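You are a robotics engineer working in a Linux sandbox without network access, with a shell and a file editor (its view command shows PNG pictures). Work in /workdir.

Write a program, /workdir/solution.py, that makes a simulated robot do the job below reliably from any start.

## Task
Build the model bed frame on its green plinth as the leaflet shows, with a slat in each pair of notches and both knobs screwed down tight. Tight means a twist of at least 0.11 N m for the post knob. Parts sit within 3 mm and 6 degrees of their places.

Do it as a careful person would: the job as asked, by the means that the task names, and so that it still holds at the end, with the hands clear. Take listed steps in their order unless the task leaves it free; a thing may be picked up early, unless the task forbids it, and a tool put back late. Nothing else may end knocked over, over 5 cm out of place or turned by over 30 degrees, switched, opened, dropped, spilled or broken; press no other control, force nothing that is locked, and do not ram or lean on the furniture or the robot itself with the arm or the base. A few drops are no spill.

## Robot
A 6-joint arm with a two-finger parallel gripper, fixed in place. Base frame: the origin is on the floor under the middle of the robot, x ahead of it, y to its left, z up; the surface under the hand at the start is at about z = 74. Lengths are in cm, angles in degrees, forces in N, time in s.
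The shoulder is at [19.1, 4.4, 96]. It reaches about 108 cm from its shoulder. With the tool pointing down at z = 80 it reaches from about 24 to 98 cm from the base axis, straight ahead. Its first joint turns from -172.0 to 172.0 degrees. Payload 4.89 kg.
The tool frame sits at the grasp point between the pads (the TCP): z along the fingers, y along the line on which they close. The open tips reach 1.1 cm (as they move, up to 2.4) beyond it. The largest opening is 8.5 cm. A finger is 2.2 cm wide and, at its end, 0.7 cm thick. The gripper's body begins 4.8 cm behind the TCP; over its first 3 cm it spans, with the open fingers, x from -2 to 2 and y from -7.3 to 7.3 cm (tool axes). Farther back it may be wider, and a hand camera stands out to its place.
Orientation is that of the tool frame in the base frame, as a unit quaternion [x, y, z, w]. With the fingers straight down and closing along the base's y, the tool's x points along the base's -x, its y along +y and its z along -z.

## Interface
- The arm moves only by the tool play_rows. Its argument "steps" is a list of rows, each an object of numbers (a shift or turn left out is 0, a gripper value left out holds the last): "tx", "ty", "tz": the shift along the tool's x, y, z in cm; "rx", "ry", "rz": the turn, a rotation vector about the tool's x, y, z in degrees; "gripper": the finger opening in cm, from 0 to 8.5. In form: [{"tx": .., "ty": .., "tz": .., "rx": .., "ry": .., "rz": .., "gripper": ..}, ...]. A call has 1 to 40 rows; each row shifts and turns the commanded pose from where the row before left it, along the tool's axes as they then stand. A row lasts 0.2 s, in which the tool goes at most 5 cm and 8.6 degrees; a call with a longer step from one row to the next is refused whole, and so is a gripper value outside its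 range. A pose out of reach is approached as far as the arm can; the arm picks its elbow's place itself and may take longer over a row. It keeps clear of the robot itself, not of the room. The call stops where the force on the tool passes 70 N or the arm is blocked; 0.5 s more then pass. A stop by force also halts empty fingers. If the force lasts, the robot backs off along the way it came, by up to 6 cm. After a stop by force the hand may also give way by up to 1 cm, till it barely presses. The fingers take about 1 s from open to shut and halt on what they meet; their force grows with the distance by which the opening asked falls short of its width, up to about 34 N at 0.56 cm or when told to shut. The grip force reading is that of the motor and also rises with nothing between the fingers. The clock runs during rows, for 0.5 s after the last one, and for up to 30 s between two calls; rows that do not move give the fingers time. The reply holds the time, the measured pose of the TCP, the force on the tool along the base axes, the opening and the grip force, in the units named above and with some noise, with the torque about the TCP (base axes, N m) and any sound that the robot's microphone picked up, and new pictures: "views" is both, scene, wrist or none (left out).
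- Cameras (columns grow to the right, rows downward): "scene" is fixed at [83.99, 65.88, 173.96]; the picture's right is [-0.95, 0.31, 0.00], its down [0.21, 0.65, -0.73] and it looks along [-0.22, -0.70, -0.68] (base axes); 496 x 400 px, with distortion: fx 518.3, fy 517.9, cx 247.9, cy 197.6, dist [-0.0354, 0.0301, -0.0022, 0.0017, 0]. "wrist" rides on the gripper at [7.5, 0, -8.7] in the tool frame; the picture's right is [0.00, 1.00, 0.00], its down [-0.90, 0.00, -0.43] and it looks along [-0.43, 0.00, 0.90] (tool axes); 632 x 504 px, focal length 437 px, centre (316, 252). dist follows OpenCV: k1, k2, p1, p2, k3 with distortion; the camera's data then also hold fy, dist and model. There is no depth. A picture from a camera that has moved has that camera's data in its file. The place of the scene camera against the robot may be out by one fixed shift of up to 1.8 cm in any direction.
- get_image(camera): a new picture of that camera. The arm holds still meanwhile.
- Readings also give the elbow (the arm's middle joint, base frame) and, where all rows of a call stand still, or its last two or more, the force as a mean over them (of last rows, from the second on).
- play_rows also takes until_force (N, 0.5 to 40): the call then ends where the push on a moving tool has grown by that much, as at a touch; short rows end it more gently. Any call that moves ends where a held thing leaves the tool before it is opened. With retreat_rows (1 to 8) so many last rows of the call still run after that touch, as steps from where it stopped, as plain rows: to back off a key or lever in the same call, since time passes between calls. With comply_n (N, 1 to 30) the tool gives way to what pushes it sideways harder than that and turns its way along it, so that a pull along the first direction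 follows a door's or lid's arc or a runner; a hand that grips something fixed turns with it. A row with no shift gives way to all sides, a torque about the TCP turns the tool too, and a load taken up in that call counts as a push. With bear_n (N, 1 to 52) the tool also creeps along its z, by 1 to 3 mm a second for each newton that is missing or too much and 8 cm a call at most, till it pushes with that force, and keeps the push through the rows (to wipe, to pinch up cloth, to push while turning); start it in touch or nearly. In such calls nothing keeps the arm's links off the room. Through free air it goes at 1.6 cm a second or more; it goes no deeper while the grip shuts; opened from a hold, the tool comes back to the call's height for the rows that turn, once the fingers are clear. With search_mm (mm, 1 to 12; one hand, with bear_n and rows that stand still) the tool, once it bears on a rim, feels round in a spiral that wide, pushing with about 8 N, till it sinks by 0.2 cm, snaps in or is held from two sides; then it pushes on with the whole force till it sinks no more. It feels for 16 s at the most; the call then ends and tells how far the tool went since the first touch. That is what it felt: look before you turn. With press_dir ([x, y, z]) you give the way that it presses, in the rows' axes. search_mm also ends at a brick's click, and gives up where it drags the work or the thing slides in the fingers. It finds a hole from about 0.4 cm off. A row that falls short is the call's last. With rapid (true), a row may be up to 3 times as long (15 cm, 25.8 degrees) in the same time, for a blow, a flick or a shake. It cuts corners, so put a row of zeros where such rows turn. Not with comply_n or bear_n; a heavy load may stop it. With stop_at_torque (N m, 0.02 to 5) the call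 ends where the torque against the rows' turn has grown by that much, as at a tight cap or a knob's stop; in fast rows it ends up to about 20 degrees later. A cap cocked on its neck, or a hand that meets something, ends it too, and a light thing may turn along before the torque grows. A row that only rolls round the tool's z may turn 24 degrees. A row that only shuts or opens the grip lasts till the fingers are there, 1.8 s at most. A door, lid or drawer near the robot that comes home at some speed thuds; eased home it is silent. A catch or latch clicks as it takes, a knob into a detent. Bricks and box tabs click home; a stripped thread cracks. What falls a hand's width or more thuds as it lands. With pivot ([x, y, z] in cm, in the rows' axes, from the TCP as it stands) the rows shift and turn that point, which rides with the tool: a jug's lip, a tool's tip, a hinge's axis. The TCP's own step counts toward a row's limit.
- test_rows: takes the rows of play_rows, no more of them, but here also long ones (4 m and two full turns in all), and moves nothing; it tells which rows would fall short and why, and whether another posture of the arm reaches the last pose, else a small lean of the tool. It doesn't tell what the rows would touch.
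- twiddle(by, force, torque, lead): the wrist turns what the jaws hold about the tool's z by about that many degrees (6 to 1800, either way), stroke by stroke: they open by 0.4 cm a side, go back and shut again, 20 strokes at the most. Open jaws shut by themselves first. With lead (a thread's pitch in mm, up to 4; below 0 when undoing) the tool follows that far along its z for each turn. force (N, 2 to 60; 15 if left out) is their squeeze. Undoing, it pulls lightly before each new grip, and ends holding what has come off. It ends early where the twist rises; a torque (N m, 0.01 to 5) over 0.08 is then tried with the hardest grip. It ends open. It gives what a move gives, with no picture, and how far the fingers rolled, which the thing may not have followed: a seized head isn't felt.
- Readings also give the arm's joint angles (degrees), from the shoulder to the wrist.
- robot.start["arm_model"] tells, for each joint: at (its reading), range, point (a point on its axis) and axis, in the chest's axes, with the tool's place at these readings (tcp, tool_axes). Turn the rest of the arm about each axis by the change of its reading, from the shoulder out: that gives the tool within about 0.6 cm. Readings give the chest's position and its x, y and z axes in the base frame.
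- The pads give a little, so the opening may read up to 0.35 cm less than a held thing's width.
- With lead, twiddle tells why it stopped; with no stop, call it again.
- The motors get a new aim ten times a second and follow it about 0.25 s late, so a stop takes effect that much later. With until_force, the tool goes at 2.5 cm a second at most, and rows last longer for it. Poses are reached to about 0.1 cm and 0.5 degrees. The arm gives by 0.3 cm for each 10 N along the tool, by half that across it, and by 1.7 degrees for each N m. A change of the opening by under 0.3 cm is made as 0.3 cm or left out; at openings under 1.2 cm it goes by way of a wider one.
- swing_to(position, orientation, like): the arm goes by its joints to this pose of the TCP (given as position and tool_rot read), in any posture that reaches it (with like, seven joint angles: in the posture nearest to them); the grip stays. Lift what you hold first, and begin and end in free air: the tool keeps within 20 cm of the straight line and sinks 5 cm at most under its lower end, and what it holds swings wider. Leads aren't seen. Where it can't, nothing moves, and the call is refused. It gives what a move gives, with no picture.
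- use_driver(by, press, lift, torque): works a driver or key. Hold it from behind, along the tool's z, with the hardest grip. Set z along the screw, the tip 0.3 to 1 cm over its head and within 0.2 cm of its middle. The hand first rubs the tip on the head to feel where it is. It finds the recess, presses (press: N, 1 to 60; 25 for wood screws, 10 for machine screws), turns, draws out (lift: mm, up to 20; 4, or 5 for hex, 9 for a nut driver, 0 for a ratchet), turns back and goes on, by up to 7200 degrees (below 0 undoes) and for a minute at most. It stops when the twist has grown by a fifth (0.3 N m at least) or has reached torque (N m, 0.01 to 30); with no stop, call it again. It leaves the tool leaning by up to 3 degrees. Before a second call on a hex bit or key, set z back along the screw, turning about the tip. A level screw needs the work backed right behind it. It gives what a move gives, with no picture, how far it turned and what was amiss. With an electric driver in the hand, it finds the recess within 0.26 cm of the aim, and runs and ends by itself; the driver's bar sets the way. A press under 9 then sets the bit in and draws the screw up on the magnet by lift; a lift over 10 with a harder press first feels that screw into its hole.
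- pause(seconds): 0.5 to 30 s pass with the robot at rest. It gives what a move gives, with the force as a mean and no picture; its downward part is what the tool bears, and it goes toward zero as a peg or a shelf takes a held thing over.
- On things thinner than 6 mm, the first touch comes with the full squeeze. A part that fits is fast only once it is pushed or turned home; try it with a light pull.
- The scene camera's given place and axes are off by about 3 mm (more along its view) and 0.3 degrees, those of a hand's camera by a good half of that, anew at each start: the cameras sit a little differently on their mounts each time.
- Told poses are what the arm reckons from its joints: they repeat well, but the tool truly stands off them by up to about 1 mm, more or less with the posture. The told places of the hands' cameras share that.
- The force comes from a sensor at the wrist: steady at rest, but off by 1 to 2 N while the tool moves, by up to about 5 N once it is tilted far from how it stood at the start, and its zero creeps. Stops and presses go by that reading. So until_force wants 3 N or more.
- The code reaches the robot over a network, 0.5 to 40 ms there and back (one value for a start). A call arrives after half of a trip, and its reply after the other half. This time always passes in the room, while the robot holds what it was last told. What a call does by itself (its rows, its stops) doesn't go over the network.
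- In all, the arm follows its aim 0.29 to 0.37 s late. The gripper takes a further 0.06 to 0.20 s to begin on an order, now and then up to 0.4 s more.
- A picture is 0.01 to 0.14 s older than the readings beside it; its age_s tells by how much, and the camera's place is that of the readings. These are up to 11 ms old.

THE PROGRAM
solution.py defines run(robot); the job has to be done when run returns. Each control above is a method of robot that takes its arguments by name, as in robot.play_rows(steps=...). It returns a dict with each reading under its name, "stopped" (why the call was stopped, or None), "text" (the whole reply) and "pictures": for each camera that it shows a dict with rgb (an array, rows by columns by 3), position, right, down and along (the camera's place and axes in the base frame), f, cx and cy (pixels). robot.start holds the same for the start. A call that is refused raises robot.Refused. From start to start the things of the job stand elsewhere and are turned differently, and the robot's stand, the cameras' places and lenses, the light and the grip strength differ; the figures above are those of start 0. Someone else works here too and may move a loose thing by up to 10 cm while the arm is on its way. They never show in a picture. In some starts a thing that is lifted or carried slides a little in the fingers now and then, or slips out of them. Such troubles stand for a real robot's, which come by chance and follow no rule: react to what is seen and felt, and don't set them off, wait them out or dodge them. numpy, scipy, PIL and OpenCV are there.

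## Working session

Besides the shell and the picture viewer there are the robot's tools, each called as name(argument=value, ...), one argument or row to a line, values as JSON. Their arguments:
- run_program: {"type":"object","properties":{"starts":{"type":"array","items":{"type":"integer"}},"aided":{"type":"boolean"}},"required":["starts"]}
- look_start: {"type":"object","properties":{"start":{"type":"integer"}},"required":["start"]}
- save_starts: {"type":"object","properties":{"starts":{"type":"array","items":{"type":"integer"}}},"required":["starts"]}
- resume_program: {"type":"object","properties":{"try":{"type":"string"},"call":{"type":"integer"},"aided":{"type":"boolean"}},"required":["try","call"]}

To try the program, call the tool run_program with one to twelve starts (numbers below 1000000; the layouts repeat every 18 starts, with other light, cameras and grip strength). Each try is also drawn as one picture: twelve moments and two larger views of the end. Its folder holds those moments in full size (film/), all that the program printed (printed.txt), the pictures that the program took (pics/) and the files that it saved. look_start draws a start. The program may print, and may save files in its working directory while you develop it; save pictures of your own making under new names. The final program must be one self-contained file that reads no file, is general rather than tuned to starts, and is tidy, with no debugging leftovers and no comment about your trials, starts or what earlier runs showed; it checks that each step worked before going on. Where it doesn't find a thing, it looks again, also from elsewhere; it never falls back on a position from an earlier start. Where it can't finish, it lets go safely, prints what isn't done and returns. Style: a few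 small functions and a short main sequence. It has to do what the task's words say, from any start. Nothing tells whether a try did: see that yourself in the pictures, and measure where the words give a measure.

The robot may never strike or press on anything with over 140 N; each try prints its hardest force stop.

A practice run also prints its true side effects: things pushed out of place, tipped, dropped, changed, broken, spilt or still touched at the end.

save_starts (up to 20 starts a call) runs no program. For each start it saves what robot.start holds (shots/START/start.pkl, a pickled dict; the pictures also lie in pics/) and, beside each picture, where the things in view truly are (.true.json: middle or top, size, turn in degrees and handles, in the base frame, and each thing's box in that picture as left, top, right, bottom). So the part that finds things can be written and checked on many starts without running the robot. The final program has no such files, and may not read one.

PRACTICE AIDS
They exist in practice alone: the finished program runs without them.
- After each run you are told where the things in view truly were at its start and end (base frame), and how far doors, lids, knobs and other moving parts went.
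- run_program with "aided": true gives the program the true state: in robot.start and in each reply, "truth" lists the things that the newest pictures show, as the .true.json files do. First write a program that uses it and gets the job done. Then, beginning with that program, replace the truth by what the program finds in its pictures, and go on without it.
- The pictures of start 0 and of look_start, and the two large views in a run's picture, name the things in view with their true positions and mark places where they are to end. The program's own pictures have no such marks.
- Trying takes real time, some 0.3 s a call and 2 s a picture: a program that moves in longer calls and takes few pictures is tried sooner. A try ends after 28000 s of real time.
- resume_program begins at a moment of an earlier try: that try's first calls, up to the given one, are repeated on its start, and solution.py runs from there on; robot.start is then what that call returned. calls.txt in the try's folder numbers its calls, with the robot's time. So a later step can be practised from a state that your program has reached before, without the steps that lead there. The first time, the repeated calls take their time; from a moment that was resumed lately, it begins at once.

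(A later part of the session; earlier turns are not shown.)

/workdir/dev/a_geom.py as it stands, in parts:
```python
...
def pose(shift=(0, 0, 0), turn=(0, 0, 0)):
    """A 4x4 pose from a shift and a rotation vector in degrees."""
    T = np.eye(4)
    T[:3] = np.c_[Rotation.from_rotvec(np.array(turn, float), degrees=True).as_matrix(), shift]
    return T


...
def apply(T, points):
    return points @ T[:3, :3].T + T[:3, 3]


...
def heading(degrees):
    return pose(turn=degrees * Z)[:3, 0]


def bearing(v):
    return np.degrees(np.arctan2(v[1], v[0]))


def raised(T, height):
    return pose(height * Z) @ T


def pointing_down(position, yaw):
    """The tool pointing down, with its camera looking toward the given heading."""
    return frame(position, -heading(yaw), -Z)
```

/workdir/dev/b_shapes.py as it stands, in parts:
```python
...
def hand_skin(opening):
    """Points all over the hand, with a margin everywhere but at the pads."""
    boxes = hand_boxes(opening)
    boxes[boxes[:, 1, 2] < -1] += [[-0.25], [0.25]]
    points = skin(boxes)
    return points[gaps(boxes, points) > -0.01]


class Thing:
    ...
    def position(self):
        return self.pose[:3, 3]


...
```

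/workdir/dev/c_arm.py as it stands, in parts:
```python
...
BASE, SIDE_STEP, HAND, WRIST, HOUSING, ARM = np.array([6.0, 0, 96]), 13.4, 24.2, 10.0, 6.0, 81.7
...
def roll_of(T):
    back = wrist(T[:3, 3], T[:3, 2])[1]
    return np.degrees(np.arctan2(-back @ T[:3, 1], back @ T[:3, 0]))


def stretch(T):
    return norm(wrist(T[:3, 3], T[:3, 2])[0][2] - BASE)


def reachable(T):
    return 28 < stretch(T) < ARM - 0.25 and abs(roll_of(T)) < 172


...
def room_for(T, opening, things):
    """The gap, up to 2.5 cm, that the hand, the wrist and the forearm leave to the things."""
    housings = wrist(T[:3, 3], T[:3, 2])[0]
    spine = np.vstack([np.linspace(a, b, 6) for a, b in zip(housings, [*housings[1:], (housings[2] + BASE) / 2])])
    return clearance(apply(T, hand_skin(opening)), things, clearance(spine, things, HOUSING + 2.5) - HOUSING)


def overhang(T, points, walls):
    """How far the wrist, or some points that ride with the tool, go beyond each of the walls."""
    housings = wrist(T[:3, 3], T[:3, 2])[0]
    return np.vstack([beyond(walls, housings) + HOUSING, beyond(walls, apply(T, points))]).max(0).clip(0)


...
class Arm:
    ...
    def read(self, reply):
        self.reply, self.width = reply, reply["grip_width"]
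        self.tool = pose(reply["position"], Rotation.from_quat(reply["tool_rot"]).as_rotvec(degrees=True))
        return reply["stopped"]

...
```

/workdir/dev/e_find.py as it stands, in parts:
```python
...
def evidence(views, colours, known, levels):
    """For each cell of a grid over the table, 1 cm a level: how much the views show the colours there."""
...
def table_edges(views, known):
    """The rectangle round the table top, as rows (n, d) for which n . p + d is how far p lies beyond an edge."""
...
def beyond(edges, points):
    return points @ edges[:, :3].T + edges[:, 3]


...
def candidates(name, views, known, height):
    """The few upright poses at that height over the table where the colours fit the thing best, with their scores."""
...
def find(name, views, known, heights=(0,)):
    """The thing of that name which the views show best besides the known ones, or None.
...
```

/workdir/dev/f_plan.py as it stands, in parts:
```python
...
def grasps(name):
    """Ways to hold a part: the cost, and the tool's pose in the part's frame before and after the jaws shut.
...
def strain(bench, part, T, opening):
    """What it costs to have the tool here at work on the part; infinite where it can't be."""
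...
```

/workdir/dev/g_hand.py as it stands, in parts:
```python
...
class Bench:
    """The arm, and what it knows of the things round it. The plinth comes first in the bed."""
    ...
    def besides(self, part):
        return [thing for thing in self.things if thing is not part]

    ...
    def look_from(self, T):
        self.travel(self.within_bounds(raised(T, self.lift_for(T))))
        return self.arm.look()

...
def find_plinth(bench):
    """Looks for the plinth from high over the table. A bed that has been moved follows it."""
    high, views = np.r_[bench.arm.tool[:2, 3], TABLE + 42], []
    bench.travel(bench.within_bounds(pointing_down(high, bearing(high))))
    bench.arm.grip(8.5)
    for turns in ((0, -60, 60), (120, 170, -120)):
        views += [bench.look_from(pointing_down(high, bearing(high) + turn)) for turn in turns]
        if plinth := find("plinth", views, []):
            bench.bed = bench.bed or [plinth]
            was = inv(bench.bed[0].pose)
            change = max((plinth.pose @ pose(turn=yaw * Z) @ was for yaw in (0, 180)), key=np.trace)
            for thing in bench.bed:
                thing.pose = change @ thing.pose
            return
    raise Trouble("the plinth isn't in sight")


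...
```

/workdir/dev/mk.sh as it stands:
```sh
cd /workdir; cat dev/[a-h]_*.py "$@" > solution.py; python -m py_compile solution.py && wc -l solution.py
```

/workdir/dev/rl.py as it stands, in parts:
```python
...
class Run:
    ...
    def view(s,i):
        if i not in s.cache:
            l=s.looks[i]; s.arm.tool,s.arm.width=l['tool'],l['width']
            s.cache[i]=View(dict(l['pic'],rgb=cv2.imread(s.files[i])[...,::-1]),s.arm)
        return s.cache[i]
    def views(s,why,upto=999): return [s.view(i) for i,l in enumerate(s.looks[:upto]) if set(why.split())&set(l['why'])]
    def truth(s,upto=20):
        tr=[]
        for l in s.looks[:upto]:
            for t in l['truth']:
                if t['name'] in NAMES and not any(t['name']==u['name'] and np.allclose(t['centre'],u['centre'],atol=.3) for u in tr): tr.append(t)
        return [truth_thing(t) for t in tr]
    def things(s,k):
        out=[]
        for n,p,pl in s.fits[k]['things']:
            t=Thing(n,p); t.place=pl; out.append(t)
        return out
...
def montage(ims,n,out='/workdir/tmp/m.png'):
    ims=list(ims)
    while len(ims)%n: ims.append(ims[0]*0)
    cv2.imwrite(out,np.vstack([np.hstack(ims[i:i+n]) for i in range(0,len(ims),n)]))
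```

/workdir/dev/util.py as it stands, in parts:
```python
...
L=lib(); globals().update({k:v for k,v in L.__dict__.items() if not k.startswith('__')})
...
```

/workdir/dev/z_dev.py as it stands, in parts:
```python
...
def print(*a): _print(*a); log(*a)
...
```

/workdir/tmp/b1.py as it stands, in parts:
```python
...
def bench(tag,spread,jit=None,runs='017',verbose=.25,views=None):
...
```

View /workdir/tmp/m.png

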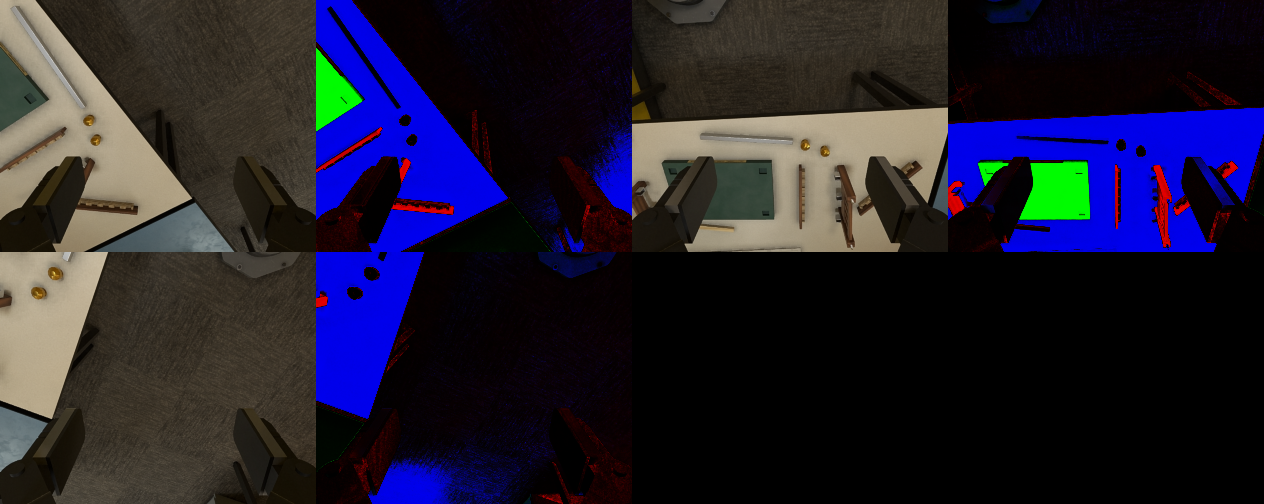

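```bash
cd /workdir; python - <<'E'
import re
p='dev/g_hand.py'; s=open(p).read()
s=s.replace('''        views += [bench.look_from(pointing_down(high, bearing(high) + turn)) for turn in turns]
        if plinth := find("plinth", views, []):
''','''        views += [bench.look_from(pointing_down(high, bearing(high) + turn)) for turn in turns]
        score, green = next(candidates("plinth", views, [], 0))
        if score > 0.25:
            ahead = bearing(green[:3, 3])
            views.append(bench.look_from(pointing_down(green[:3, 3] - 8 * heading(ahead) + 42 * Z, ahead)))
        if plinth := find("plinth", views, []):
''')
open(p,'w').write(s)
E
sh dev/mk.sh dev/z_dev.py
```

```text
1047 solution.py
```

run_program(
  starts=[18,27,23,22],
  aided=true,
)

```text
start 18: the program ran to its end; ended at 1107 s after 301 calls; force stops 0; side effects: none; picture: runs/020_start18/film.png
truly, at the start (base frame, cm): model plinth middle [60.9, -37.0, 74.9], turned -49.0 degrees; model headboard middle [91.3, -9.7, 80.8], turned -128.0 degrees; model footboard middle [39.0, -41.1, 77.6], turned -121.0 degrees; side rail middle [78.0, -22.6, 75.5], turned 137.0 degrees; side rail middle [82.9, -18.3, 75.5], turned 126.0 degrees; center beam middle [48.4, -22.0, 74.8], turned -139.0 degrees; bed slat middle [23.8, -42.6, 74.4], turned 92.0 degrees; bed slat middle [27.2, -66.6, 74.4], turned -138.0 degrees; bed slat middle [38.3, -23.6, 74.4], turned -45.0 degrees; bed slat middle [51.6, -56.6, 74.4], turned 63.0 degrees; bed slat middle [39.3, -69.2, 74.4], turned -138.0 degrees; bed slat middle [29.9, -53.1, 74.4], turned -30.0 degrees; post knob middle [71.5, 1.5, 75.4], turned 132.0 degrees; post knob middle [80.2, 0.0, 75.4], turned -129.0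 degrees
truly, at the end (base frame, cm): model plinth middle [60.9, -37.0, 74.9], turned -49.0 degrees; model headboard middle [53.3, -28.0, 81.8], turned -49.0 degrees; model footboard middle [68.6, -45.9, 78.6], turned 131.0 degrees; side rail middle [55.2, -41.9, 79.5], turned -49.0 degrees; side rail middle [66.7, -32.1, 79.5], turned 131.0 degrees; center beam middle [61.0, -37.0, 78.4], turned 131.0 degrees; bed slat middle [57.7, -33.1, 79.6], turned 130.0 degrees; bed slat middle [62.1, -38.3, 79.6], turned -50.0 degrees; bed slat middle [55.4, -30.5, 79.6], turned -50.0 degrees; bed slat middle [64.3, -40.9, 79.6], turned 130.0 degrees; bed slat middle [66.5, -43.4, 79.6], turned -50.0 degrees; bed slat middle [59.9, -35.7, 79.6], turned 130.0 degrees; post knob middle [46.8, -32.7, 89.0], turned 87.0 degrees; post knob middle [58.8, -22.3, 89.0], turned -175.0 degrees
The bed is built.

start 27: the program ran to its end; ended at 1607 s after 484 calls; force stops 0; side effects: none; picture: runs/020_start27/film.png
truly, at the start (base frame, cm): model plinth middle [66.7, -30.6, 74.9], turned 42.0 degrees; model headboard middle [92.6, -7.5, 80.8], turned -132.0 degrees; model footboard middle [54.0, -49.5, 77.6], turned 48.0 degrees; side rail middle [101.5, 2.6, 75.5], turned 94.0 degrees; side rail middle [85.8, -16.5, 75.5], turned -47.0 degrees; center beam middle [61.4, -11.4, 74.8], turned -142.0 degrees; bed slat middle [39.3, -39.3, 74.4], turned -167.0 degrees; bed slat middle [34.0, -59.8, 74.4], turned 49.0 degrees; bed slat middle [36.1, -52.9, 74.4], turned -120.0 degrees; bed slat middle [72.8, -46.4, 74.4], turned -56.0 degrees; bed slat middle [46.5, -76.3, 74.4], turned -140.0 degrees; bed slat middle [56.6, -61.1, 74.4],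 turned -137.0 degrees; post knob middle [73.8, -2.5, 75.4], turned -114.0 degrees; post knob middle [79.1, -0.4, 75.4], turned 52.0 degrees
truly, at the end (base frame, cm): model plinth middle [66.7, -30.5, 74.9], turned 42.0 degrees; model headboard middle [58.0, -38.4, 81.8], turned 42.0 degrees; model footboard middle [75.5, -22.7, 78.6], turned -138.0 degrees; side rail middle [61.8, -24.9, 79.5], turned -138.0 degrees; side rail middle [71.8, -36.1, 79.5], turned 42.0 degrees; center beam middle [66.7, -30.6, 78.4], turned -138.0 degrees; bed slat middle [60.5, -36.2, 79.6], turned -138.0 degrees; bed slat middle [65.5, -31.7, 79.6], turned 42.0 degrees; bed slat middle [63.0, -34.0, 79.6], turned 42.0 degrees; bed slat middle [70.6, -27.1, 79.6], turned 42.0 degrees; bed slat middle [73.1, -24.9, 79.6], turned -138.0 degrees; bed slat middle [68.0, -29.4, 79.6], turned -138.0 degrees; post knob middle [62.8, -44.8, 89.0], turned -67.0 degrees; post knob middle [52.1, -33.0, 89.0], turned 97.0 degrees
Trouble: the beam doesn't go in.
Trouble: the slat can't be put in as it is held.
Trouble: the slat slipped out.
The bed is built.

start 23: the program ran to its end; ended at 1559 s after 574 calls; force stops 0; side effects: none; picture: runs/020_start23/film.png
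truly, at the start (base frame, cm): model plinth middle [65.0, -45.6, 74.9], turned -125.0 degrees; model headboard middle [98.5, -18.2, 80.8], turned -134.0 degrees; model footboard middle [52.4, -70.2, 77.6], turned -140.0 degrees; side rail middle [80.1, -12.3, 75.5], turned -127.0 degrees; side rail middle [83.9, -34.4, 75.5], turned 128.0 degrees; center beam middle [53.3, -35.3, 74.8], turned -135.0 degrees; bed slat middle [38.0, -58.3, 74.4], turned -130.0 degrees; bed slat middle [30.4, -64.0, 74.4], turned -118.0 degrees; bed slat middle [22.2, -74.8, 74.4], turned 48.0 degrees; bed slat middle [69.3, -68.0, 74.4], turned -30.0 degrees; bed slat middle [36.0, -78.8, 74.4], turned -139.0 degrees; bed slat middle [64.5, -86.8, 74.4], turned 168.0 degrees; post knob middle [83.5, -18.9, 75.4], turned -53.0 degrees; post knob middle [63.3, -21.9, 75.4], turned -56.0 degrees
truly, at the end (base frame, cm): model plinth middle [65.0, -45.6, 74.9], turned -125.0 degrees; model headboard middle [71.8, -35.9, 81.8], turned -125.0 degrees; side rail middle [58.9, -41.3, 79.5], turned -125.0 degrees; side rail middle [71.3, -49.9, 79.5], turned 55.0 degrees; center beam middle [65.0, -45.6, 78.4], turned 55.0 degrees; bed slat middle [69.9, -38.6, 79.6], turned -125.0 degrees; bed slat middle [68.0, -41.4, 79.6], turned 55.0 degrees; bed slat middle [64.1, -47.0, 79.6], turned 55.0 degrees; bed slat middle [66.0, -44.2, 79.6], turned -125.0 degrees; bed slat middle [62.2, -49.8, 79.6], turned -125.0 degrees; post knob middle [83.5, -18.9, 75.4], turned -53.0 degrees; post knob middle [63.3, -21.9, 75.4], turned -56.0 degrees
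Trouble: no slat is in sight that can be put in.
Trouble: the plinth isn't in sight.
Trouble: no slat is in sight that can be put in.
Trouble: no slat is in sight that can be put in.
Trouble: no slat is in sight that can be put in.
Trouble: no slat is in sight that can be put in.
Trouble: no slat is in sight that can be put in.
Trouble: no slat is in sight that can be put in.
Trouble: no slat is in sight that can be put in.
Trouble: no slat is in sight that can be put in.
Trouble: no slat is in sight that can be put in.
Trouble: no slat is in sight that can be put in.
Not done: slat, knob, knob.

start 22: the program ran to its end; ended at 1981 s after 632 calls; force stops 0; side effects: none; picture: runs/020_start22/film.png
truly, at the start (base frame, cm): model plinth middle [62.6, -29.9, 74.9], turned -128.0 degrees; model headboard middle [99.3, -13.3, 80.8], turned -94.0 degrees; model footboard middle [46.7, -51.4, 77.6], turned 100.0 degrees; side rail middle [75.7, -15.5, 75.5], turned 134.0 degrees; side rail middle [83.4, -14.2, 75.5], turned -40.0 degrees; center beam middle [41.4, -28.5, 74.8], turned -133.0 degrees; bed slat middle [29.8, -45.2, 74.4], turned 55.0 degrees; bed slat middle [45.8, -66.5, 74.4], turned -130.0 degrees; bed slat middle [26.9, -49.8, 74.4], turned -131.0 degrees; bed slat middle [37.6, -69.9, 74.4], turned -111.0 degrees; bed slat middle [54.7, -60.0, 74.4], turned -52.0 degrees; bed slat middle [19.2, -56.3, 74.4], turned 70.0 degrees; post knob middle [83.1, -2.5, 75.4], turned 148.0 degrees; post knob middle [75.1, -0.8, 75.4], turned -125.0 degrees
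truly, at the end (base frame, cm): model plinth middle [62.6, -29.9, 74.9], turned -128.0 degrees; model headboard middle [55.4, -39.3, 81.8], turned 52.0 degrees; model footboard middle [69.8, -20.6, 78.6], turned -128.0 degrees; side rail middle [68.5, -34.5, 79.5], turned 52.0 degrees; side rail middle [56.7, -25.3, 79.5], turned -128.0 degrees; center beam middle [62.6, -30.0, 78.4], turned -128.0 degrees; bed slat middle [61.6, -31.3, 79.6], turned -128.0 degrees; bed slat middle [65.7, -25.9, 79.6], turned -128.0 degrees; bed slat middle [57.4, -36.7, 79.6], turned -128.0 degrees; bed slat middle [63.6, -28.6, 79.6], turned 52.0 degrees; bed slat middle [67.8, -23.2, 79.6], turned -128.0 degrees; bed slat middle [59.5, -34.0, 79.6], turned -128.0 degrees; post knob middle [48.6, -34.9, 89.0], turned -175.0 degrees
Trouble: the slat can't be put in as it is held.
Trouble: the slat can't be put in as it is held.
Trouble: no slat is in sight that can be put in.
Trouble: no slat is in sight that can be put in.
Trouble: no slat is in sight that can be put in.
Trouble: no slat is in sight that can be put in.
Trouble: the bed isn't where it was.
Trouble: the bed isn't where it was.
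Trouble: no slat is in sight that can be put in.
The bed is built.
```

```bash
cd /workdir; for s in 18 27; do echo == $s; grep -v '^#' runs/020_start$s/log.txt | cut -c1-170; done; grep -n "post knob" runs/020_start18/printed.txt | head
```

```text
== 18
    60.2 calibrate 1.00 [-0.04 -0.05  0.13] [-0. -0. -0.]
    86.6 survey 1 13 [ 77.8 -15.7  41.9 112.7]
    86.6 headboard
   158.8 footboard
   200.7 rail
   250.6 rail
   294.3 beam
   345.0 slat
   403.9 slat
   446.5 slat
   483.9    WIGGLE -0.47
   499.5 slat
   544.4 slat
   588.5 slat
   635.5 knob
   675.7    twiddle 1070.0 None [46.61, -32.74, 91.32] [-0.1, 0.0, -0.6]
   741.4    twiddle 900.0 None [46.71, -32.75, 91.3] [0.5, -0.2, -0.3]
   805.9    twiddle 181.0 the twist at the wrist rose to the torque asked for [46.6, -32.64, 91.32] [0.3, -0.3, -0.2]
   841.2    twiddle 1.0 the twist at the wrist rose to the torque asked for [46.61, -32.63, 91.33] [0.1, -0.3, -0.4]
   869.2 knob
   907.0    twiddle 1070.0 None [58.79, -22.34, 91.17] [-0.1, 0.1, -0.4]
   973.9    twiddle 900.0 None [58.76, -22.26, 90.97] [0.1, -0.5, -0.1]
  1039.9    twiddle 187.0 the twist at the wrist rose to the torque asked for [58.81, -22.29, 90.88] [-0.1, -0.2, -0.3]
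  1074.5    twiddle 1.0 the twist at the wrist rose to the torque asked for [58.8, -22.3, 90.88] [0.0, -0.3, -0.3]
  1107.3 The bed is built.
  1107.3 real 1611 s
== 27
    60.7 calibrate 1.00 [-0.09  0.02  0.29] [-0. -0. -0.]
    84.9 survey 1 13 [ 31.8 117.8  87.7 -46.1]
    84.9 headboard
   163.4 footboard
   209.4 rail
   256.4 rail
   317.5 beam
   343.0    WIGGLE -0.82
   346.1    WIGGLE -0.44
   346.1    down 1.31 NOT IN
   358.4    WIGGLE -0.14
   361.4    WIGGLE -0.02
   361.4    down 2.50 NOT IN
   372.6    WIGGLE 0.06
   375.6    WIGGLE -0.80
   375.6    down 1.85 NOT IN
   375.6 Trouble: the beam doesn't go in.
   375.6    SET DOWN [84.68 -7.41 74.  ]
   475.1 survey 5 9 [ 31.8 117.8  87.7 -46.1]
   475.1 beam
   523.8 slat
   586.5 slat
   610.6 Trouble: the slat can't be put in as it is held.
   610.6    SET DOWN [ 43.13 -43.13  74.  ]
   657.7    find plinth NONE
   754.3 survey 7 7 [ 31.8 117.8  87.7 -46.1]
   754.3 slat
   773.4    STOP [48.28, -39.58, 91.37] stopped in row 8: the held thing left the tool; the commanded pose is now the measured one
   776.1 Trouble: the slat slipped out.
   863.5 survey 7 7 [ 32.1 117.8  87.7 -46.1]
   863.5 slat
   910.7 slat
   954.6 slat
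   997.9 slat
  1039.7 slat
  1076.2    WIGGLE -0.01
  1079.3    WIGGLE 0.00
  1079.3    down 0.32 NOT IN
  1089.5    WIGGLE 0.00
  1092.6    WIGGLE -0.01
  1092.6    down 0.28 NOT IN
  1102.7    WIGGLE -0.01
  1105.8    WIGGLE -0.01
  1121.7 knob
  1165.7    twiddle 1060.0 None [62.86, -44.77, 91.29] [0.4, 0.2, 1.6]
  1234.6    twiddle 910.0 None [62.84, -44.85, 91.0] [-0.2, 0.8, 1.7]
  1298.6    twiddle 181.0 the twist at the wrist rose to the torque asked for [62.84, -44.85, 91.0] [0.0, 1.0, 1.8]
  1334.2    twiddle 0.0 the twist at the wrist rose to the torque asked for [62.87, -44.85, 91.02] [-0.1, 1.0, 1.3]
  1359.5 knob
  1407.5    twiddle 1070.0 None [52.11, -33.08, 91.3] [0.5, 0.7, 2.2]
  1476.4    twiddle 900.0 None [52.16, -33.03, 91.12] [0.2, 0.6, 2.5]
  1541.9    twiddle 181.0 the twist at the wrist rose to the torque asked for [52.15, -32.98, 91.16] [0.5, 1.3, 2.3]
  1577.6    twiddle 0.0 the twist at the wrist rose to the torque asked for [52.15, -32.98, 91.21] [0.3, 0.8, 2.0]
  1607.5 The bed is built.
  1607.5 real 2160 s
```

```bash
cd /workdir; for s in 23 22; do echo == $s; grep -v '^#' runs/020_start$s/log.txt | grep -v "twiddle\|find knob NONE"| cut -c1-120 | head -75; done
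```

```text
== 23
    62.1 calibrate 1.00 [-0.18 -0.04 -0.  ] [ 0. -0. -0.]
    86.6 survey 1 13 [ 47.4 127.7  72.1 -56.3]
    86.6 headboard
   153.6 footboard
   196.5 rail
   246.8 rail
   295.3 beam
   351.9 slat
   407.2 slat
   459.1 slat
   500.9 slat
   548.2 slat
   584.5    WIGGLE -0.02
   587.5    WIGGLE -0.20
   604.0 slat
   604.0 Trouble: no slat is in sight that can be put in.
   627.3    find plinth NONE
   650.3    find plinth NONE
   650.3 Trouble: the plinth isn't in sight.
   740.0 survey 11 3 [ 47.4 127.7  72.4 -56.3]
   740.0 slat
   740.0 Trouble: no slat is in sight that can be put in.
   832.3 survey 11 3 [ 46.7 127.6  73.2 -56.2]
   832.3 slat
   832.3 Trouble: no slat is in sight that can be put in.
   922.2 survey 11 3 [ 47.4 127.7  72.5 -56.3]
   922.2 slat
   922.2 Trouble: no slat is in sight that can be put in.
  1011.3 survey 11 3 [ 47.1 127.7  72.4 -56.3]
  1011.3 slat
  1011.3 Trouble: no slat is in sight that can be put in.
  1099.1 survey 11 3 [ 46.7 127.5  72.5 -56.1]
  1099.1 slat
  1099.1 Trouble: no slat is in sight that can be put in.
  1190.7 survey 11 3 [ 47.  127.5  73.  -56.1]
  1190.7 slat
  1190.7 Trouble: no slat is in sight that can be put in.
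  1279.8 survey 11 3 [ 47.  127.5  72.8 -56.1]
  1279.8 slat
  1279.8 Trouble: no slat is in sight that can be put in.
  1373.3 survey 11 3 [ 47.4 127.7  72.4 -56.3]
  1373.3 slat
  1373.3 Trouble: no slat is in sight that can be put in.
  1463.5 survey 11 3 [ 47.  127.5  72.8 -56.1]
  1463.5 slat
  1463.5 Trouble: no slat is in sight that can be put in.
  1552.6 survey 11 3 [ 47.4 127.7  72.4 -56.3]
  1552.6 slat
  1552.6 Trouble: no slat is in sight that can be put in.
  1558.7 Not done: slat, knob, knob.
  1558.7 real 1946 s
== 22
    59.5 calibrate 1.00 [ 0.01 -0.07  0.  ] [-0. -0. -0.]
    83.4 survey 1 13 [ 37.  112.8  82.5 -41.5]
    83.4 headboard
   157.1 footboard
   206.0 rail
   249.0 rail
   294.3 beam
   337.2 slat
   381.9 Trouble: the slat can't be put in as it is held.
   381.9    SET DOWN [ 39.21 -46.73  74.  ]
   491.1 survey 6 8 [ 36.9 112.6  82.6 -41.3]
   491.1 slat
   557.4 slat
   605.4 slat
   646.5 slat
   694.8 slat
   736.2 slat
   773.8    WIGGLE -0.08
   776.8    WIGGLE -0.03
   776.8    down 0.37 NOT IN
   778.6 Trouble: the slat can't be put in as it is held.
   867.0 survey 11 3 [ 36.9 112.6  82.6 -41.3]
   867.0 slat
   867.0 Trouble: no slat is in sight that can be put in.
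   958.4 survey 11 3 [ 37.1 112.8  82.5 -41.5]
   958.4 slat
   958.4 Trouble: no slat is in sight that can be put in.
  1047.9 survey 11 3 [ 37.  112.8  82.5 -41.5]
  1047.9 slat
  1047.9 Trouble: no slat is in sight that can be put in.
  1075.2    find plinth NONE
  1173.0 survey 11 3 [ 37.  112.8  82.8 -41.5]
  1173.0 slat
  1173.0 Trouble: no slat is in sight that can be put in.
  1234.1 Trouble: the bed isn't where it was.
  1297.7 Trouble: the bed isn't where it was.
  1388.2 survey 11 3 [ 83.1 -41.   36.8 112.4]
  1388.2 slat
  1388.2 Trouble: no slat is in sight that can be put in.
  1477.6 survey 11 3 [ 37.1 112.8  82.5 -41.5]
  1477.6 slat
  1520.8 knob
  1747.2 knob
  1980.9 The bed is built.
  1980.9 real 2545 s
```

```bash
cd /workdir; sed -n '/317.5 beam/,/375.6 Trouble/p;/586.5 slat/,/610.6 Trouble/p;/1039.7 slat/,/1121.7 knob/p' runs/020_start27/log.txt | cut -c1-190; sed -n '/337.2 slat/,/381.9 Trouble/p;/736.2 slat/,/778.6 Trouble/p' runs/020_start22/log.txt | cut -c1-190; nproc; uptime
```

```text
   317.5 beam
#  324.6    fit take beam ROUGHLY v31 q0.69 [ 0.11 -0.14 -0.  ] [ 0.  -0.   0.1] truth [-0.11  0.06  0.  ] yaw -0.4 tilt 0
#  335.2    fit line_up beam AS_GRIPPED v32 q0.95 [ 0.05 -0.08 -0.  ] [ 0. -0.  0.] truth [-0.26  0.13 -0.29] yaw 0.0 tilt 2
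#  335.2    fit line_up beam SLID v32 q0.95 [ 0.03 -0.07 -0.24] [-0.   0.6  0.1] truth [-0.25  0.12 -0.05] yaw -0.0 tilt 2
#  335.2    fit line_up plinth WHOLE_BED v32 q0.84 [ 0.05 -0.03  0.05] [0.  0.  0.2] 
   343.0    WIGGLE -0.82
   346.1    WIGGLE -0.44
   346.1    down 1.31 NOT IN
#  348.6    fit line_up beam AS_GRIPPED v33 q0.92 [ 0.07 -0.02  0.  ] [-0.   0.  -0.2] truth [-0.29  0.16 -0.41] yaw -0.3 tilt 6
#  348.6    fit line_up beam SLID v33 q0.93 [ 0.04 -0.   -0.3 ] [ 0.   2.8 -0.1] truth [-0.3   0.14 -0.13] yaw -0.4 tilt 6
#  348.6    fit line_up plinth WHOLE_BED v33 q0.85 [-0.16  0.01 -0.02] [ 0.   0.  -0.1] 
   358.4    WIGGLE -0.14
   361.4    WIGGLE -0.02
   361.4    down 2.50 NOT IN
#  363.8    fit line_up beam AS_GRIPPED v34 q0.82 [ 0.04 -0.   -0.  ] [ 0.  -0.  -0.1] truth [-0.34  0.07 -0.5 ] yaw -0.0 tilt 6
#  363.8    fit line_up beam SLID v34 q0.93 [ 0.02  0.02 -0.28] [0.  3.5 0.1] truth [-0.35  0.05 -0.24] yaw -0.3 tilt 6
#  363.8    fit line_up plinth WHOLE_BED v34 q0.85 [0.14 0.   0.01] [-0.   0.1  0.2] 
   372.6    WIGGLE 0.06
   375.6    WIGGLE -0.80
   375.6    down 1.85 NOT IN
   375.6 Trouble: the beam doesn't go in.
   586.5 slat
#  596.1    fit take slat ROUGHLY v58 q0.99 [-0.1   0.11 -0.  ] [ 0. -0.  0.] truth [ 0.13  0.03 -0.05] yaw -0.7 tilt 0
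#  610.6    fit line_up slat AS_GRIPPED v59 q1.00 [0.03 0.06 0.  ] [-0.  -0.  -0.1] truth [-0.    0.06 -0.05] yaw -0.0 tilt 0
#  610.6    fit line_up slat SLID v59 q1.00 [0.03 0.06 0.02] [-0.  -0.  -0.1] truth [-0.    0.06 -0.08] yaw -0.0 tilt 0
#  610.6    fit line_up plinth WHOLE_BED v59 q0.84 [-0.02 -0.02  0.01] [-0.1 -0.1  0. ] 
   610.6 Trouble: the slat can't be put in as it is held.
  1039.7 slat
# 1052.3    fit take slat ROUGHLY v111 q1.00 [-0.14  0.19 -0.  ] [-0.   0.   0.2] truth [ 0.02  0.04 -0.05] yaw 0.0 tilt 0
# 1067.3    fit line_up slat AS_GRIPPED v112 q0.68 [-0.04  0.03  0.  ] [0. 0. 0.] truth [0.08 0.03 0.04] yaw 0.1 tilt 7
# 1067.3    fit line_up slat SLID v112 q0.98 [-0.01  0.05  0.32] [ 0.  -0.1  0.1] truth [ 0.05  0.01 -0.28] yaw 0.1 tilt 7
# 1067.3    fit line_up plinth WHOLE_BED v112 q0.85 [-0.06 -0.05 -0.08] [ 0.1  0.1 -0. ] 
  1076.2    WIGGLE -0.01
  1079.3    WIGGLE 0.00
  1079.3    down 0.32 NOT IN
# 1081.2    fit line_up slat AS_GRIPPED v113 q0.97 [-0.  0. -0.] [-0.  0. -0.] truth [ 0.03 -0.01 -0.26] yaw -0.0 tilt 6
# 1081.2    fit line_up slat SLID v113 q1.00 [-0.01  0.   -0.05] [ 0. -0. -0.] truth [ 0.03 -0.01 -0.21] yaw -0.0 tilt 6
# 1081.2    fit line_up plinth WHOLE_BED v113 q0.77 [-0.01 -0.    0.01] [-0. -0.  0.] 
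  1089.5    WIGGLE 0.00
  1092.6    WIGGLE -0.01
  1092.6    down 0.28 NOT IN
# 1094.5    fit line_up slat AS_GRIPPED v114 q0.98 [ 0.  0. -0.] [-0.  0.  0.] truth [ 0.02 -0.07 -0.2 ] yaw -0.1 tilt 5
# 1094.5    fit line_up slat SLID v114 q1.00 [-0.    0.   -0.13] [ 0.  -0.4  0. ] truth [ 0.02 -0.07 -0.07] yaw -0.1 tilt 5
# 1094.5    fit line_up plinth WHOLE_BED v114 q0.79 [-0.   -0.05  0.03] [0.  0.  0.2] 
  1102.7    WIGGLE -0.01
  1105.8    WIGGLE -0.01
# 1105.8    down 0.24 
# 1121.7    fit confirm plinth WHOLE_BED v116 q0.80 [0.11 0.09 0.04] [ 0.2 -0.1 -0.2] 
# 1121.7    fit confirm slat SEATED v116 q0.98 [0.01 0.   0.  ] [ 0.  -0.   0.1] truth [-0.02  0.05 -0.08] yaw -0.2 tilt 0
# 1121.7    fit confirm slat ASKEW v116 q0.97 [0.01 0.01 0.05] [ 0.5 -0.1  0.1] truth [-0.02  0.05 -0.14] yaw -0.2 tilt 0
  1121.7 knob
   337.2 slat
#  362.7    fit take slat ROUGHLY v35 q1.00 [-0.08 -0.02 -0.  ] [ 0. -0.  0.] truth [ 0.01  0.06 -0.05] yaw -0.1 tilt 0
#  381.9    fit line_up slat AS_GRIPPED v36 q1.00 [ 0.06 -0.03 -0.  ] [0.  0.  0.1] truth [-0.01  0.   -0.01] yaw 0.1 tilt 18
#  381.9    fit line_up slat SLID v36 q0.99 [ 0.06 -0.03 -0.03] [-0.  -0.2  0.1] truth [-0.01  0.    0.02] yaw 0.1 tilt 18
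#  381.9    fit line_up plinth WHOLE_BED v36 q0.85 [ 0.01 -0.02 -0.02] [ 0.1 -0.1  0. ] 
   381.9 Trouble: the slat can't be put in as it is held.
   736.2 slat
#  749.3    fit take slat ROUGHLY v72 q0.91 [ 0.09 -0.03 -0.  ] [0.  0.  0.3] truth [-0.08 -0.03 -0.05] yaw 0.1 tilt 0
#  766.3    fit line_up slat AS_GRIPPED v73 q1.00 [-0.07  0.03  0.  ] [-0.  0. -0.] truth [-0.02 -0.03  0.05] yaw 0.4 tilt 0
#  766.3    fit line_up slat SLID v73 q1.00 [-0.08  0.03  0.09] [-0.   0.3 -0. ] truth [-0.01 -0.03 -0.03] yaw 0.4 tilt 0
#  766.3    fit line_up plinth WHOLE_BED v73 q0.74 [-0.02 -0.1  -0.08] [-0.   0.3 -0. ] 
   773.8    WIGGLE -0.08
   776.8    WIGGLE -0.03
   776.8    down 0.37 NOT IN
#  778.6    fit line_up slat AS_GRIPPED v74 q0.85 [ 0.    0.01 -0.  ] [-0.  -0.   0.2] truth [-0.06 -0.05  0.1 ] yaw -0.3 tilt 5
#  778.6    fit line_up slat SLID v74 q1.00 [ 0.02 -0.    0.2 ] [-0.  -3.4  0. ] truth [-0.06 -0.04 -0.1 ] yaw -0.2 tilt 5
#  778.6    fit line_up plinth WHOLE_BED v74 q0.79 [-0.04  0.04  0.07] [ 0.1 -0.2  0. ] 
   778.6 Trouble: the slat can't be put in as it is held.
2
 10:39:19 up  3:41,  0 users,  load average: 0.01, 0.05, 0.18
```

View /workdir/runs/020_start23/film.png

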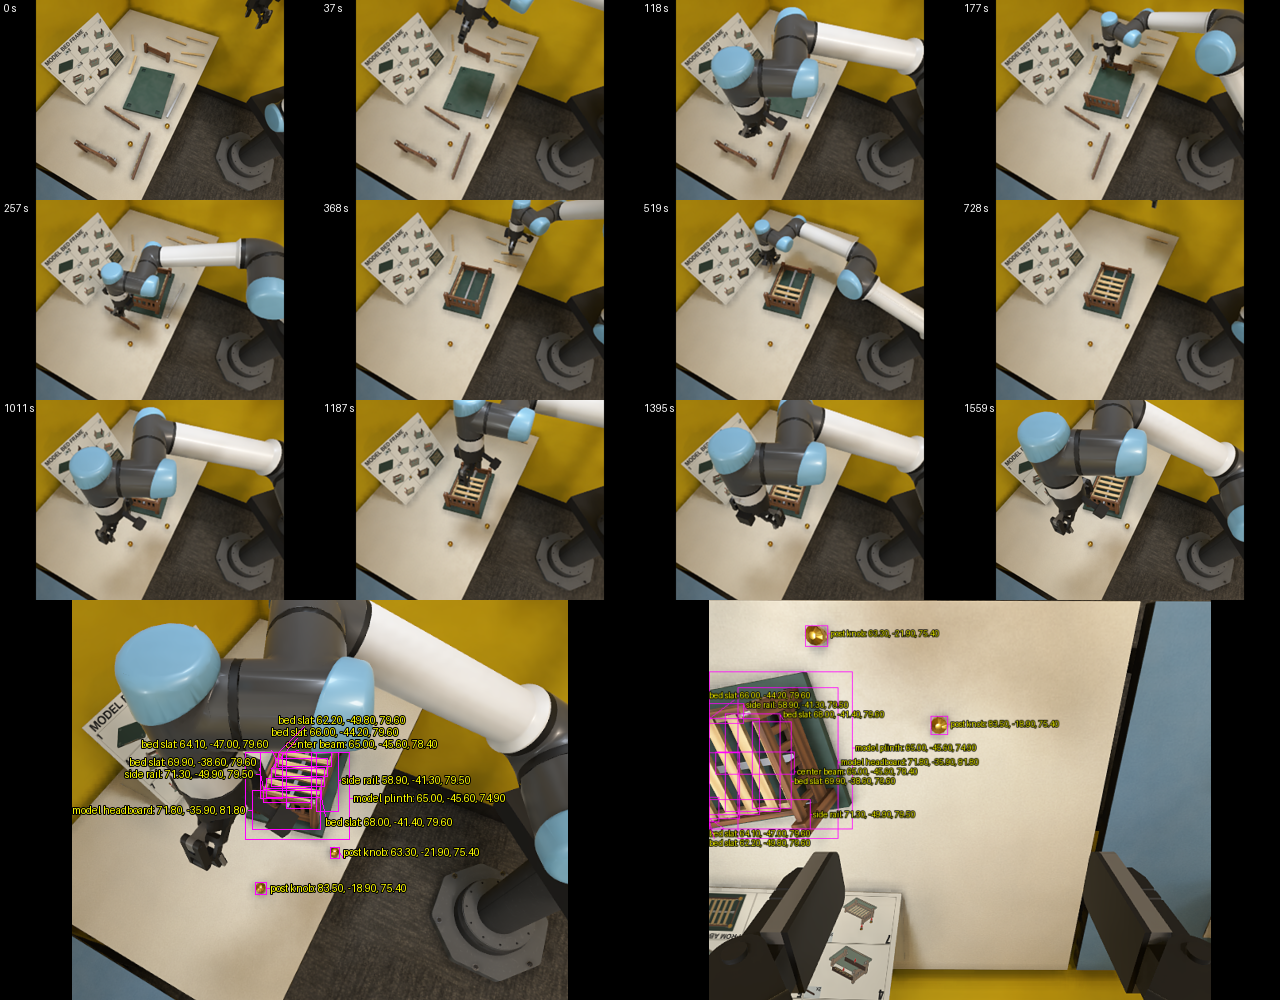

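```bash
cd /workdir; cat >> dev/rl.py <<'E'
def bench_of(r,k,table=None):
    b=Bench.__new__(Bench); th=r.things(k)
    b.arm=r.arm; b.held=None; b.grip=np.eye(4)
    b.bed=[th[0]]+[t for t in th[1:] if not np.allclose(t.place,np.eye(4))]
    b.fixed=[t for t in th if t.name=='leaflet']; b.loose=[t for t in th if t not in b.bed+b.fixed]
    m=r.arm.mount; V=r.views('map_table',20)[:7]
    b.table=table_edges(V,b.fixed); b.walls=b.table[beyond(b.table,BASE)<0]-(0,0,0,1)
    return b
def why(b,part,T,opening):
    others,hand=b.besides(part),hand_skin(opening)
    return 'str %.1f roll %.0f z %.2f gap %s up %.2f over %s'%(stretch(raised(T,2)),roll_of(T),apply(T,hand)[:,2].min()-74,{o.name:round(float(g),2) for o in others if (g:=room_for(T,opening,[o]))<.6},room_for(raised(T,4),opening,others),overhang(T,hand,b.walls))
E
cat > tmp/e2.py <<'E'
from rl import *
r=Run('020_start23')
k=[i for i,f in enumerate(r.fits) if f['why'][0]=='watch_bed' and f['why'][1]=='map_table'][1]
b=bench_of(r,k); print(b.table)
for t in b.things: print(t.name,t.position,round(bearing(t.pose[:3,0])))
part=[t for t in b.loose if t.name=='slat'][0]
n=0;L=[]
for cost,pick,grasp in grasps('slat'):
    T=part.pose@pick
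    if reachable(T): L.append((cost,why(b,part,T,2.8),strain(b,part,T,2.8)))
print(len(L)); [print(x) for x in sorted(L)[:20]]
E
cd /workdir; OMP_NUM_THREADS=1 PYTHONPATH=dev python tmp/e2.py
```

```text
Traceback (most recent call last):
  File "/workdir/tmp/e2.py", line 1, in <module>
    from rl import *
  File "/workdir/dev/rl.py", line 2, in <module>
    from util import *
  File "/workdir/dev/util.py", line 7, in <module>
    L=lib(); globals().update({k:v for k,v in L.__dict__.items() if not k.startswith('__')})
  File "/workdir/dev/util.py", line 6, in lib
    m=types.ModuleType('lib'); exec(compile(src,'lib','exec'),m.__dict__); return m
                               ~~~~^^^^^^^^^^^^^^^^^^^^^^^^^^^^^^^^^^^^^^
  File "lib", line 11, in <module>
ModuleNotFoundError: No module named 'cv2'
```

```bash
cd /workdir; cat > py <<'E'
#!/bin/sh
OMP_NUM_THREADS=1 PYTHONPATH=/workdir/dev:$PYTHONPATH exec python "$@"
E
chmod +x py; ./py tmp/e2.py
```

```text
[[  -0.703   -0.711    0.     -47.418]
 [   0.711   -0.703    0.    -127.704]
 [   0.703    0.711    0.     -72.126]
 [  -0.711    0.703    0.      56.292]]
plinth [ 65.026 -45.6    74.   ] -125
headboard [ 72.215 -35.366  75.   ] 145
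footboard [ 57.885 -55.84   75.   ] -35
rail [ 58.588 -41.07   78.009] -125
rail [ 71.594 -50.112  77.991] 55
beam [ 65.072 -45.632  77.6  ] -125
slat [ 69.883 -38.583  79.199] -35
slat [ 67.957 -41.341  79.199] -35
slat [ 66.042 -44.203  79.2  ] -35
slat [ 64.128 -47.008  79.2  ] -35
slat [ 62.165 -49.805  79.201] -35
slat [ 82.64  -92.001  74.   ] 130
knob [ 83.479 -18.911  74.   ] 0
knob [ 63.337 -21.917  74.   ] 0
leaflet [ 94. -70.  74.] -140
0
```

```bash
cd /workdir; cat > tmp/e3.py <<'E'
from rl import *
r=Run(sys.argv[1])
n=[i for i,l in enumerate(r.looks) if 'take' in l['why']][0] if any('take' in l['why'] for l in r.looks) else len(r.looks)
tr=r.truth(n)
for f in r.fits:
    if f['why'][0]=='find' and max(f['views'])<n:
        name=f['things'][f['group'][0]][0]; p=f['after'][:3,3]
        d=min(norm(t.position-p) for t in tr if t.name==name)
        print(name,p,'q%.2f'%f['q'],'d%.1f'%d)
V=[r.view(i) for i in range(n)]
montage([cv2.resize(v.rgb[...,::-1].clip(0,255).astype(np.uint8),None,fx=.5,fy=.5,interpolation=cv2.INTER_AREA) for v in V],4)
E
./py tmp/e3.py 020_start23 | grep slat
```

```text
slat [ 64.507 -86.831  74.   ] q0.99 d0.0
slat [ 36.024 -78.814  74.   ] q0.97 d0.0
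slat [ 30.402 -63.983  74.   ] q1.00 d0.0
slat [ 69.348 -68.067  74.   ] q0.99 d0.1
slat [ 36.024 -78.814  74.   ] q0.97 d0.0
slat [ 30.402 -63.983  74.   ] q1.00 d0.0
slat [ 69.348 -68.067  74.   ] q0.99 d0.1
slat [ 38.01  -58.328  74.   ] q0.97 d0.0
slat [ 36.024 -78.814  74.   ] q0.97 d0.0
slat [ 69.348 -68.067  74.   ] q0.99 d0.1
slat [ 38.01  -58.328  74.   ] q0.97 d0.0
slat [ 67.566 -71.102  74.   ] q0.73 d3.6
slat [ 36.024 -78.814  74.   ] q0.97 d0.0
slat [ 38.01  -58.328  74.   ] q0.97 d0.0
slat [ 38.13  -81.289  74.   ] q0.73 d3.3
slat [ 40.565 -60.427  74.   ] q0.85 d3.3
slat [ 38.01  -58.328  74.   ] q0.97 d0.0
slat [ 40.565 -60.427  74.   ] q0.85 d3.3
slat [ 42.969 -62.387  74.   ] q0.81 d6.4
slat [ 35.507 -56.274  74.   ] q0.79 d3.2
slat [114.327 -60.189  74.   ] q0.49 d45.7
slat [116.92  -62.571  74.   ] q0.37 d47.9
slat [ 82.64  -92.001  74.   ] q0.68 d18.9
slat [ 20.48  -78.432  74.   ] q0.30 d4.0
```

View /workdir/tmp/m.png

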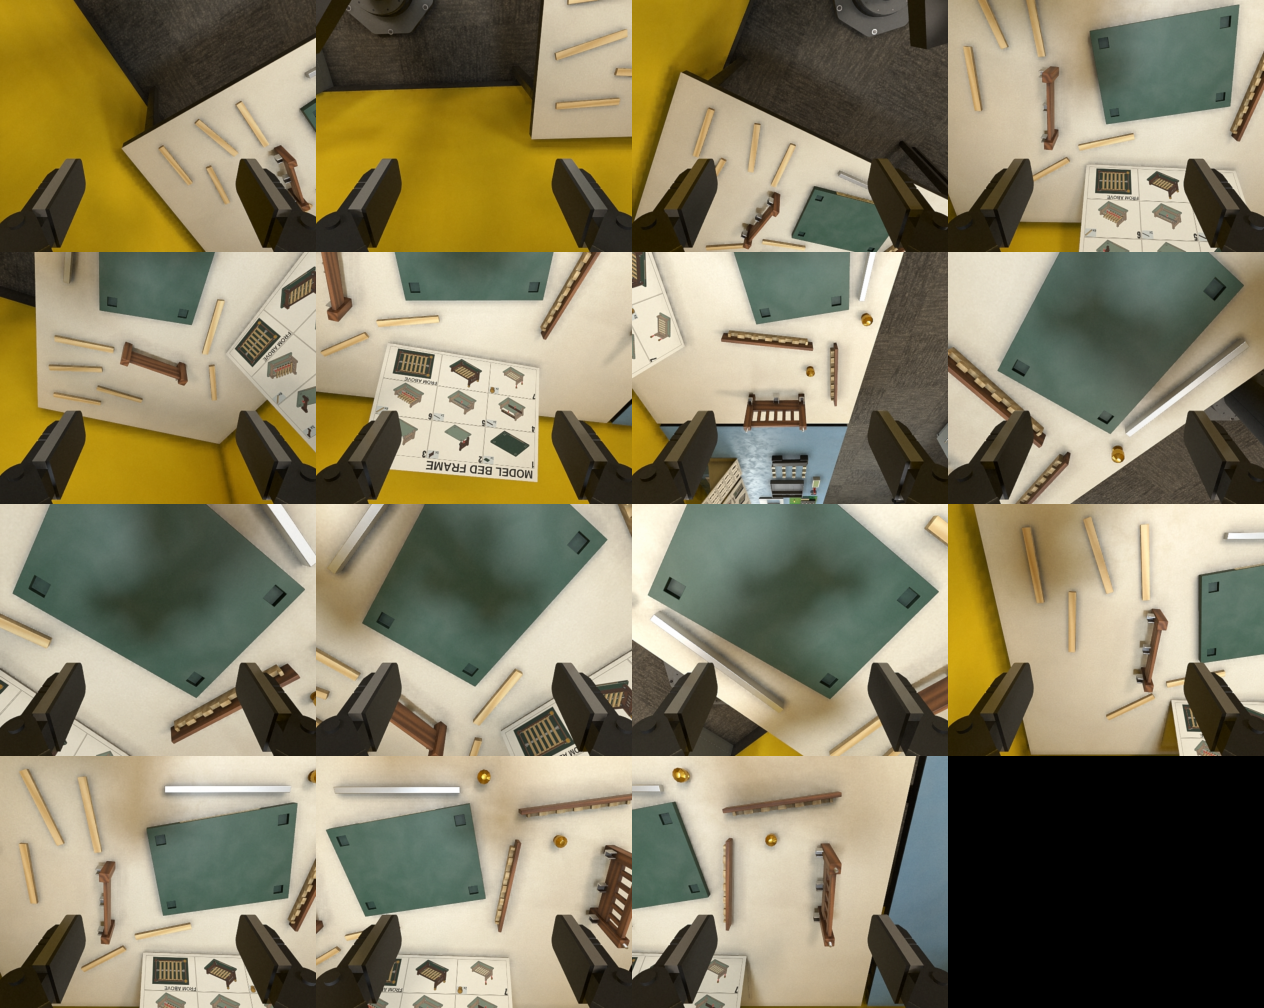

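```bash
cd /workdir; cat > tmp/e4.py <<'E'
from rl import *
r=Run('020_start23')
V=[r.view(i) for i in range(4,15)]
tr=r.truth(15); lf=[Thing('leaflet',pose([94,-70,74],-140*Z))]
e=evidence(V,'pine',lf,[0])[0]
ims=[cv2.resize(np.dstack([255*e]*3).astype(np.uint8),(504,504))]
ims[0]=cv2.copyMakeBorder(ims[0],0,0,0,128,0)
for i in (0,7,8):
    s=V[i].shades; ims.append((255*np.dstack([s['table'],s['pine'],s['walnut']])).astype(np.uint8))
montage(ims,2)
for sc,w in candidates('slat',V,[t for t in tr if norm(t.position[:2]-(22.2,-74.8))>1]+lf,0): print(sc,w[:3,3])
for sc,w in candidates('slat',V,lf,0): print(sc,w[:3,3])
E
./py tmp/e4.py
```

```text
0.44469854 [114.5 -60.   74. ]
0.40110168 [117.  -62.5  74. ]
0.37407982 [ 20.5 -78.5  74. ]
0.3702631 [ 82.5 -92.   74. ]
0.8115549 [ 64.5 -87.   74. ]
0.8082625 [ 36. -79.  74.]
0.8000284 [ 30. -64.  74.]
0.798646 [ 69.5 -68.   74. ]
```

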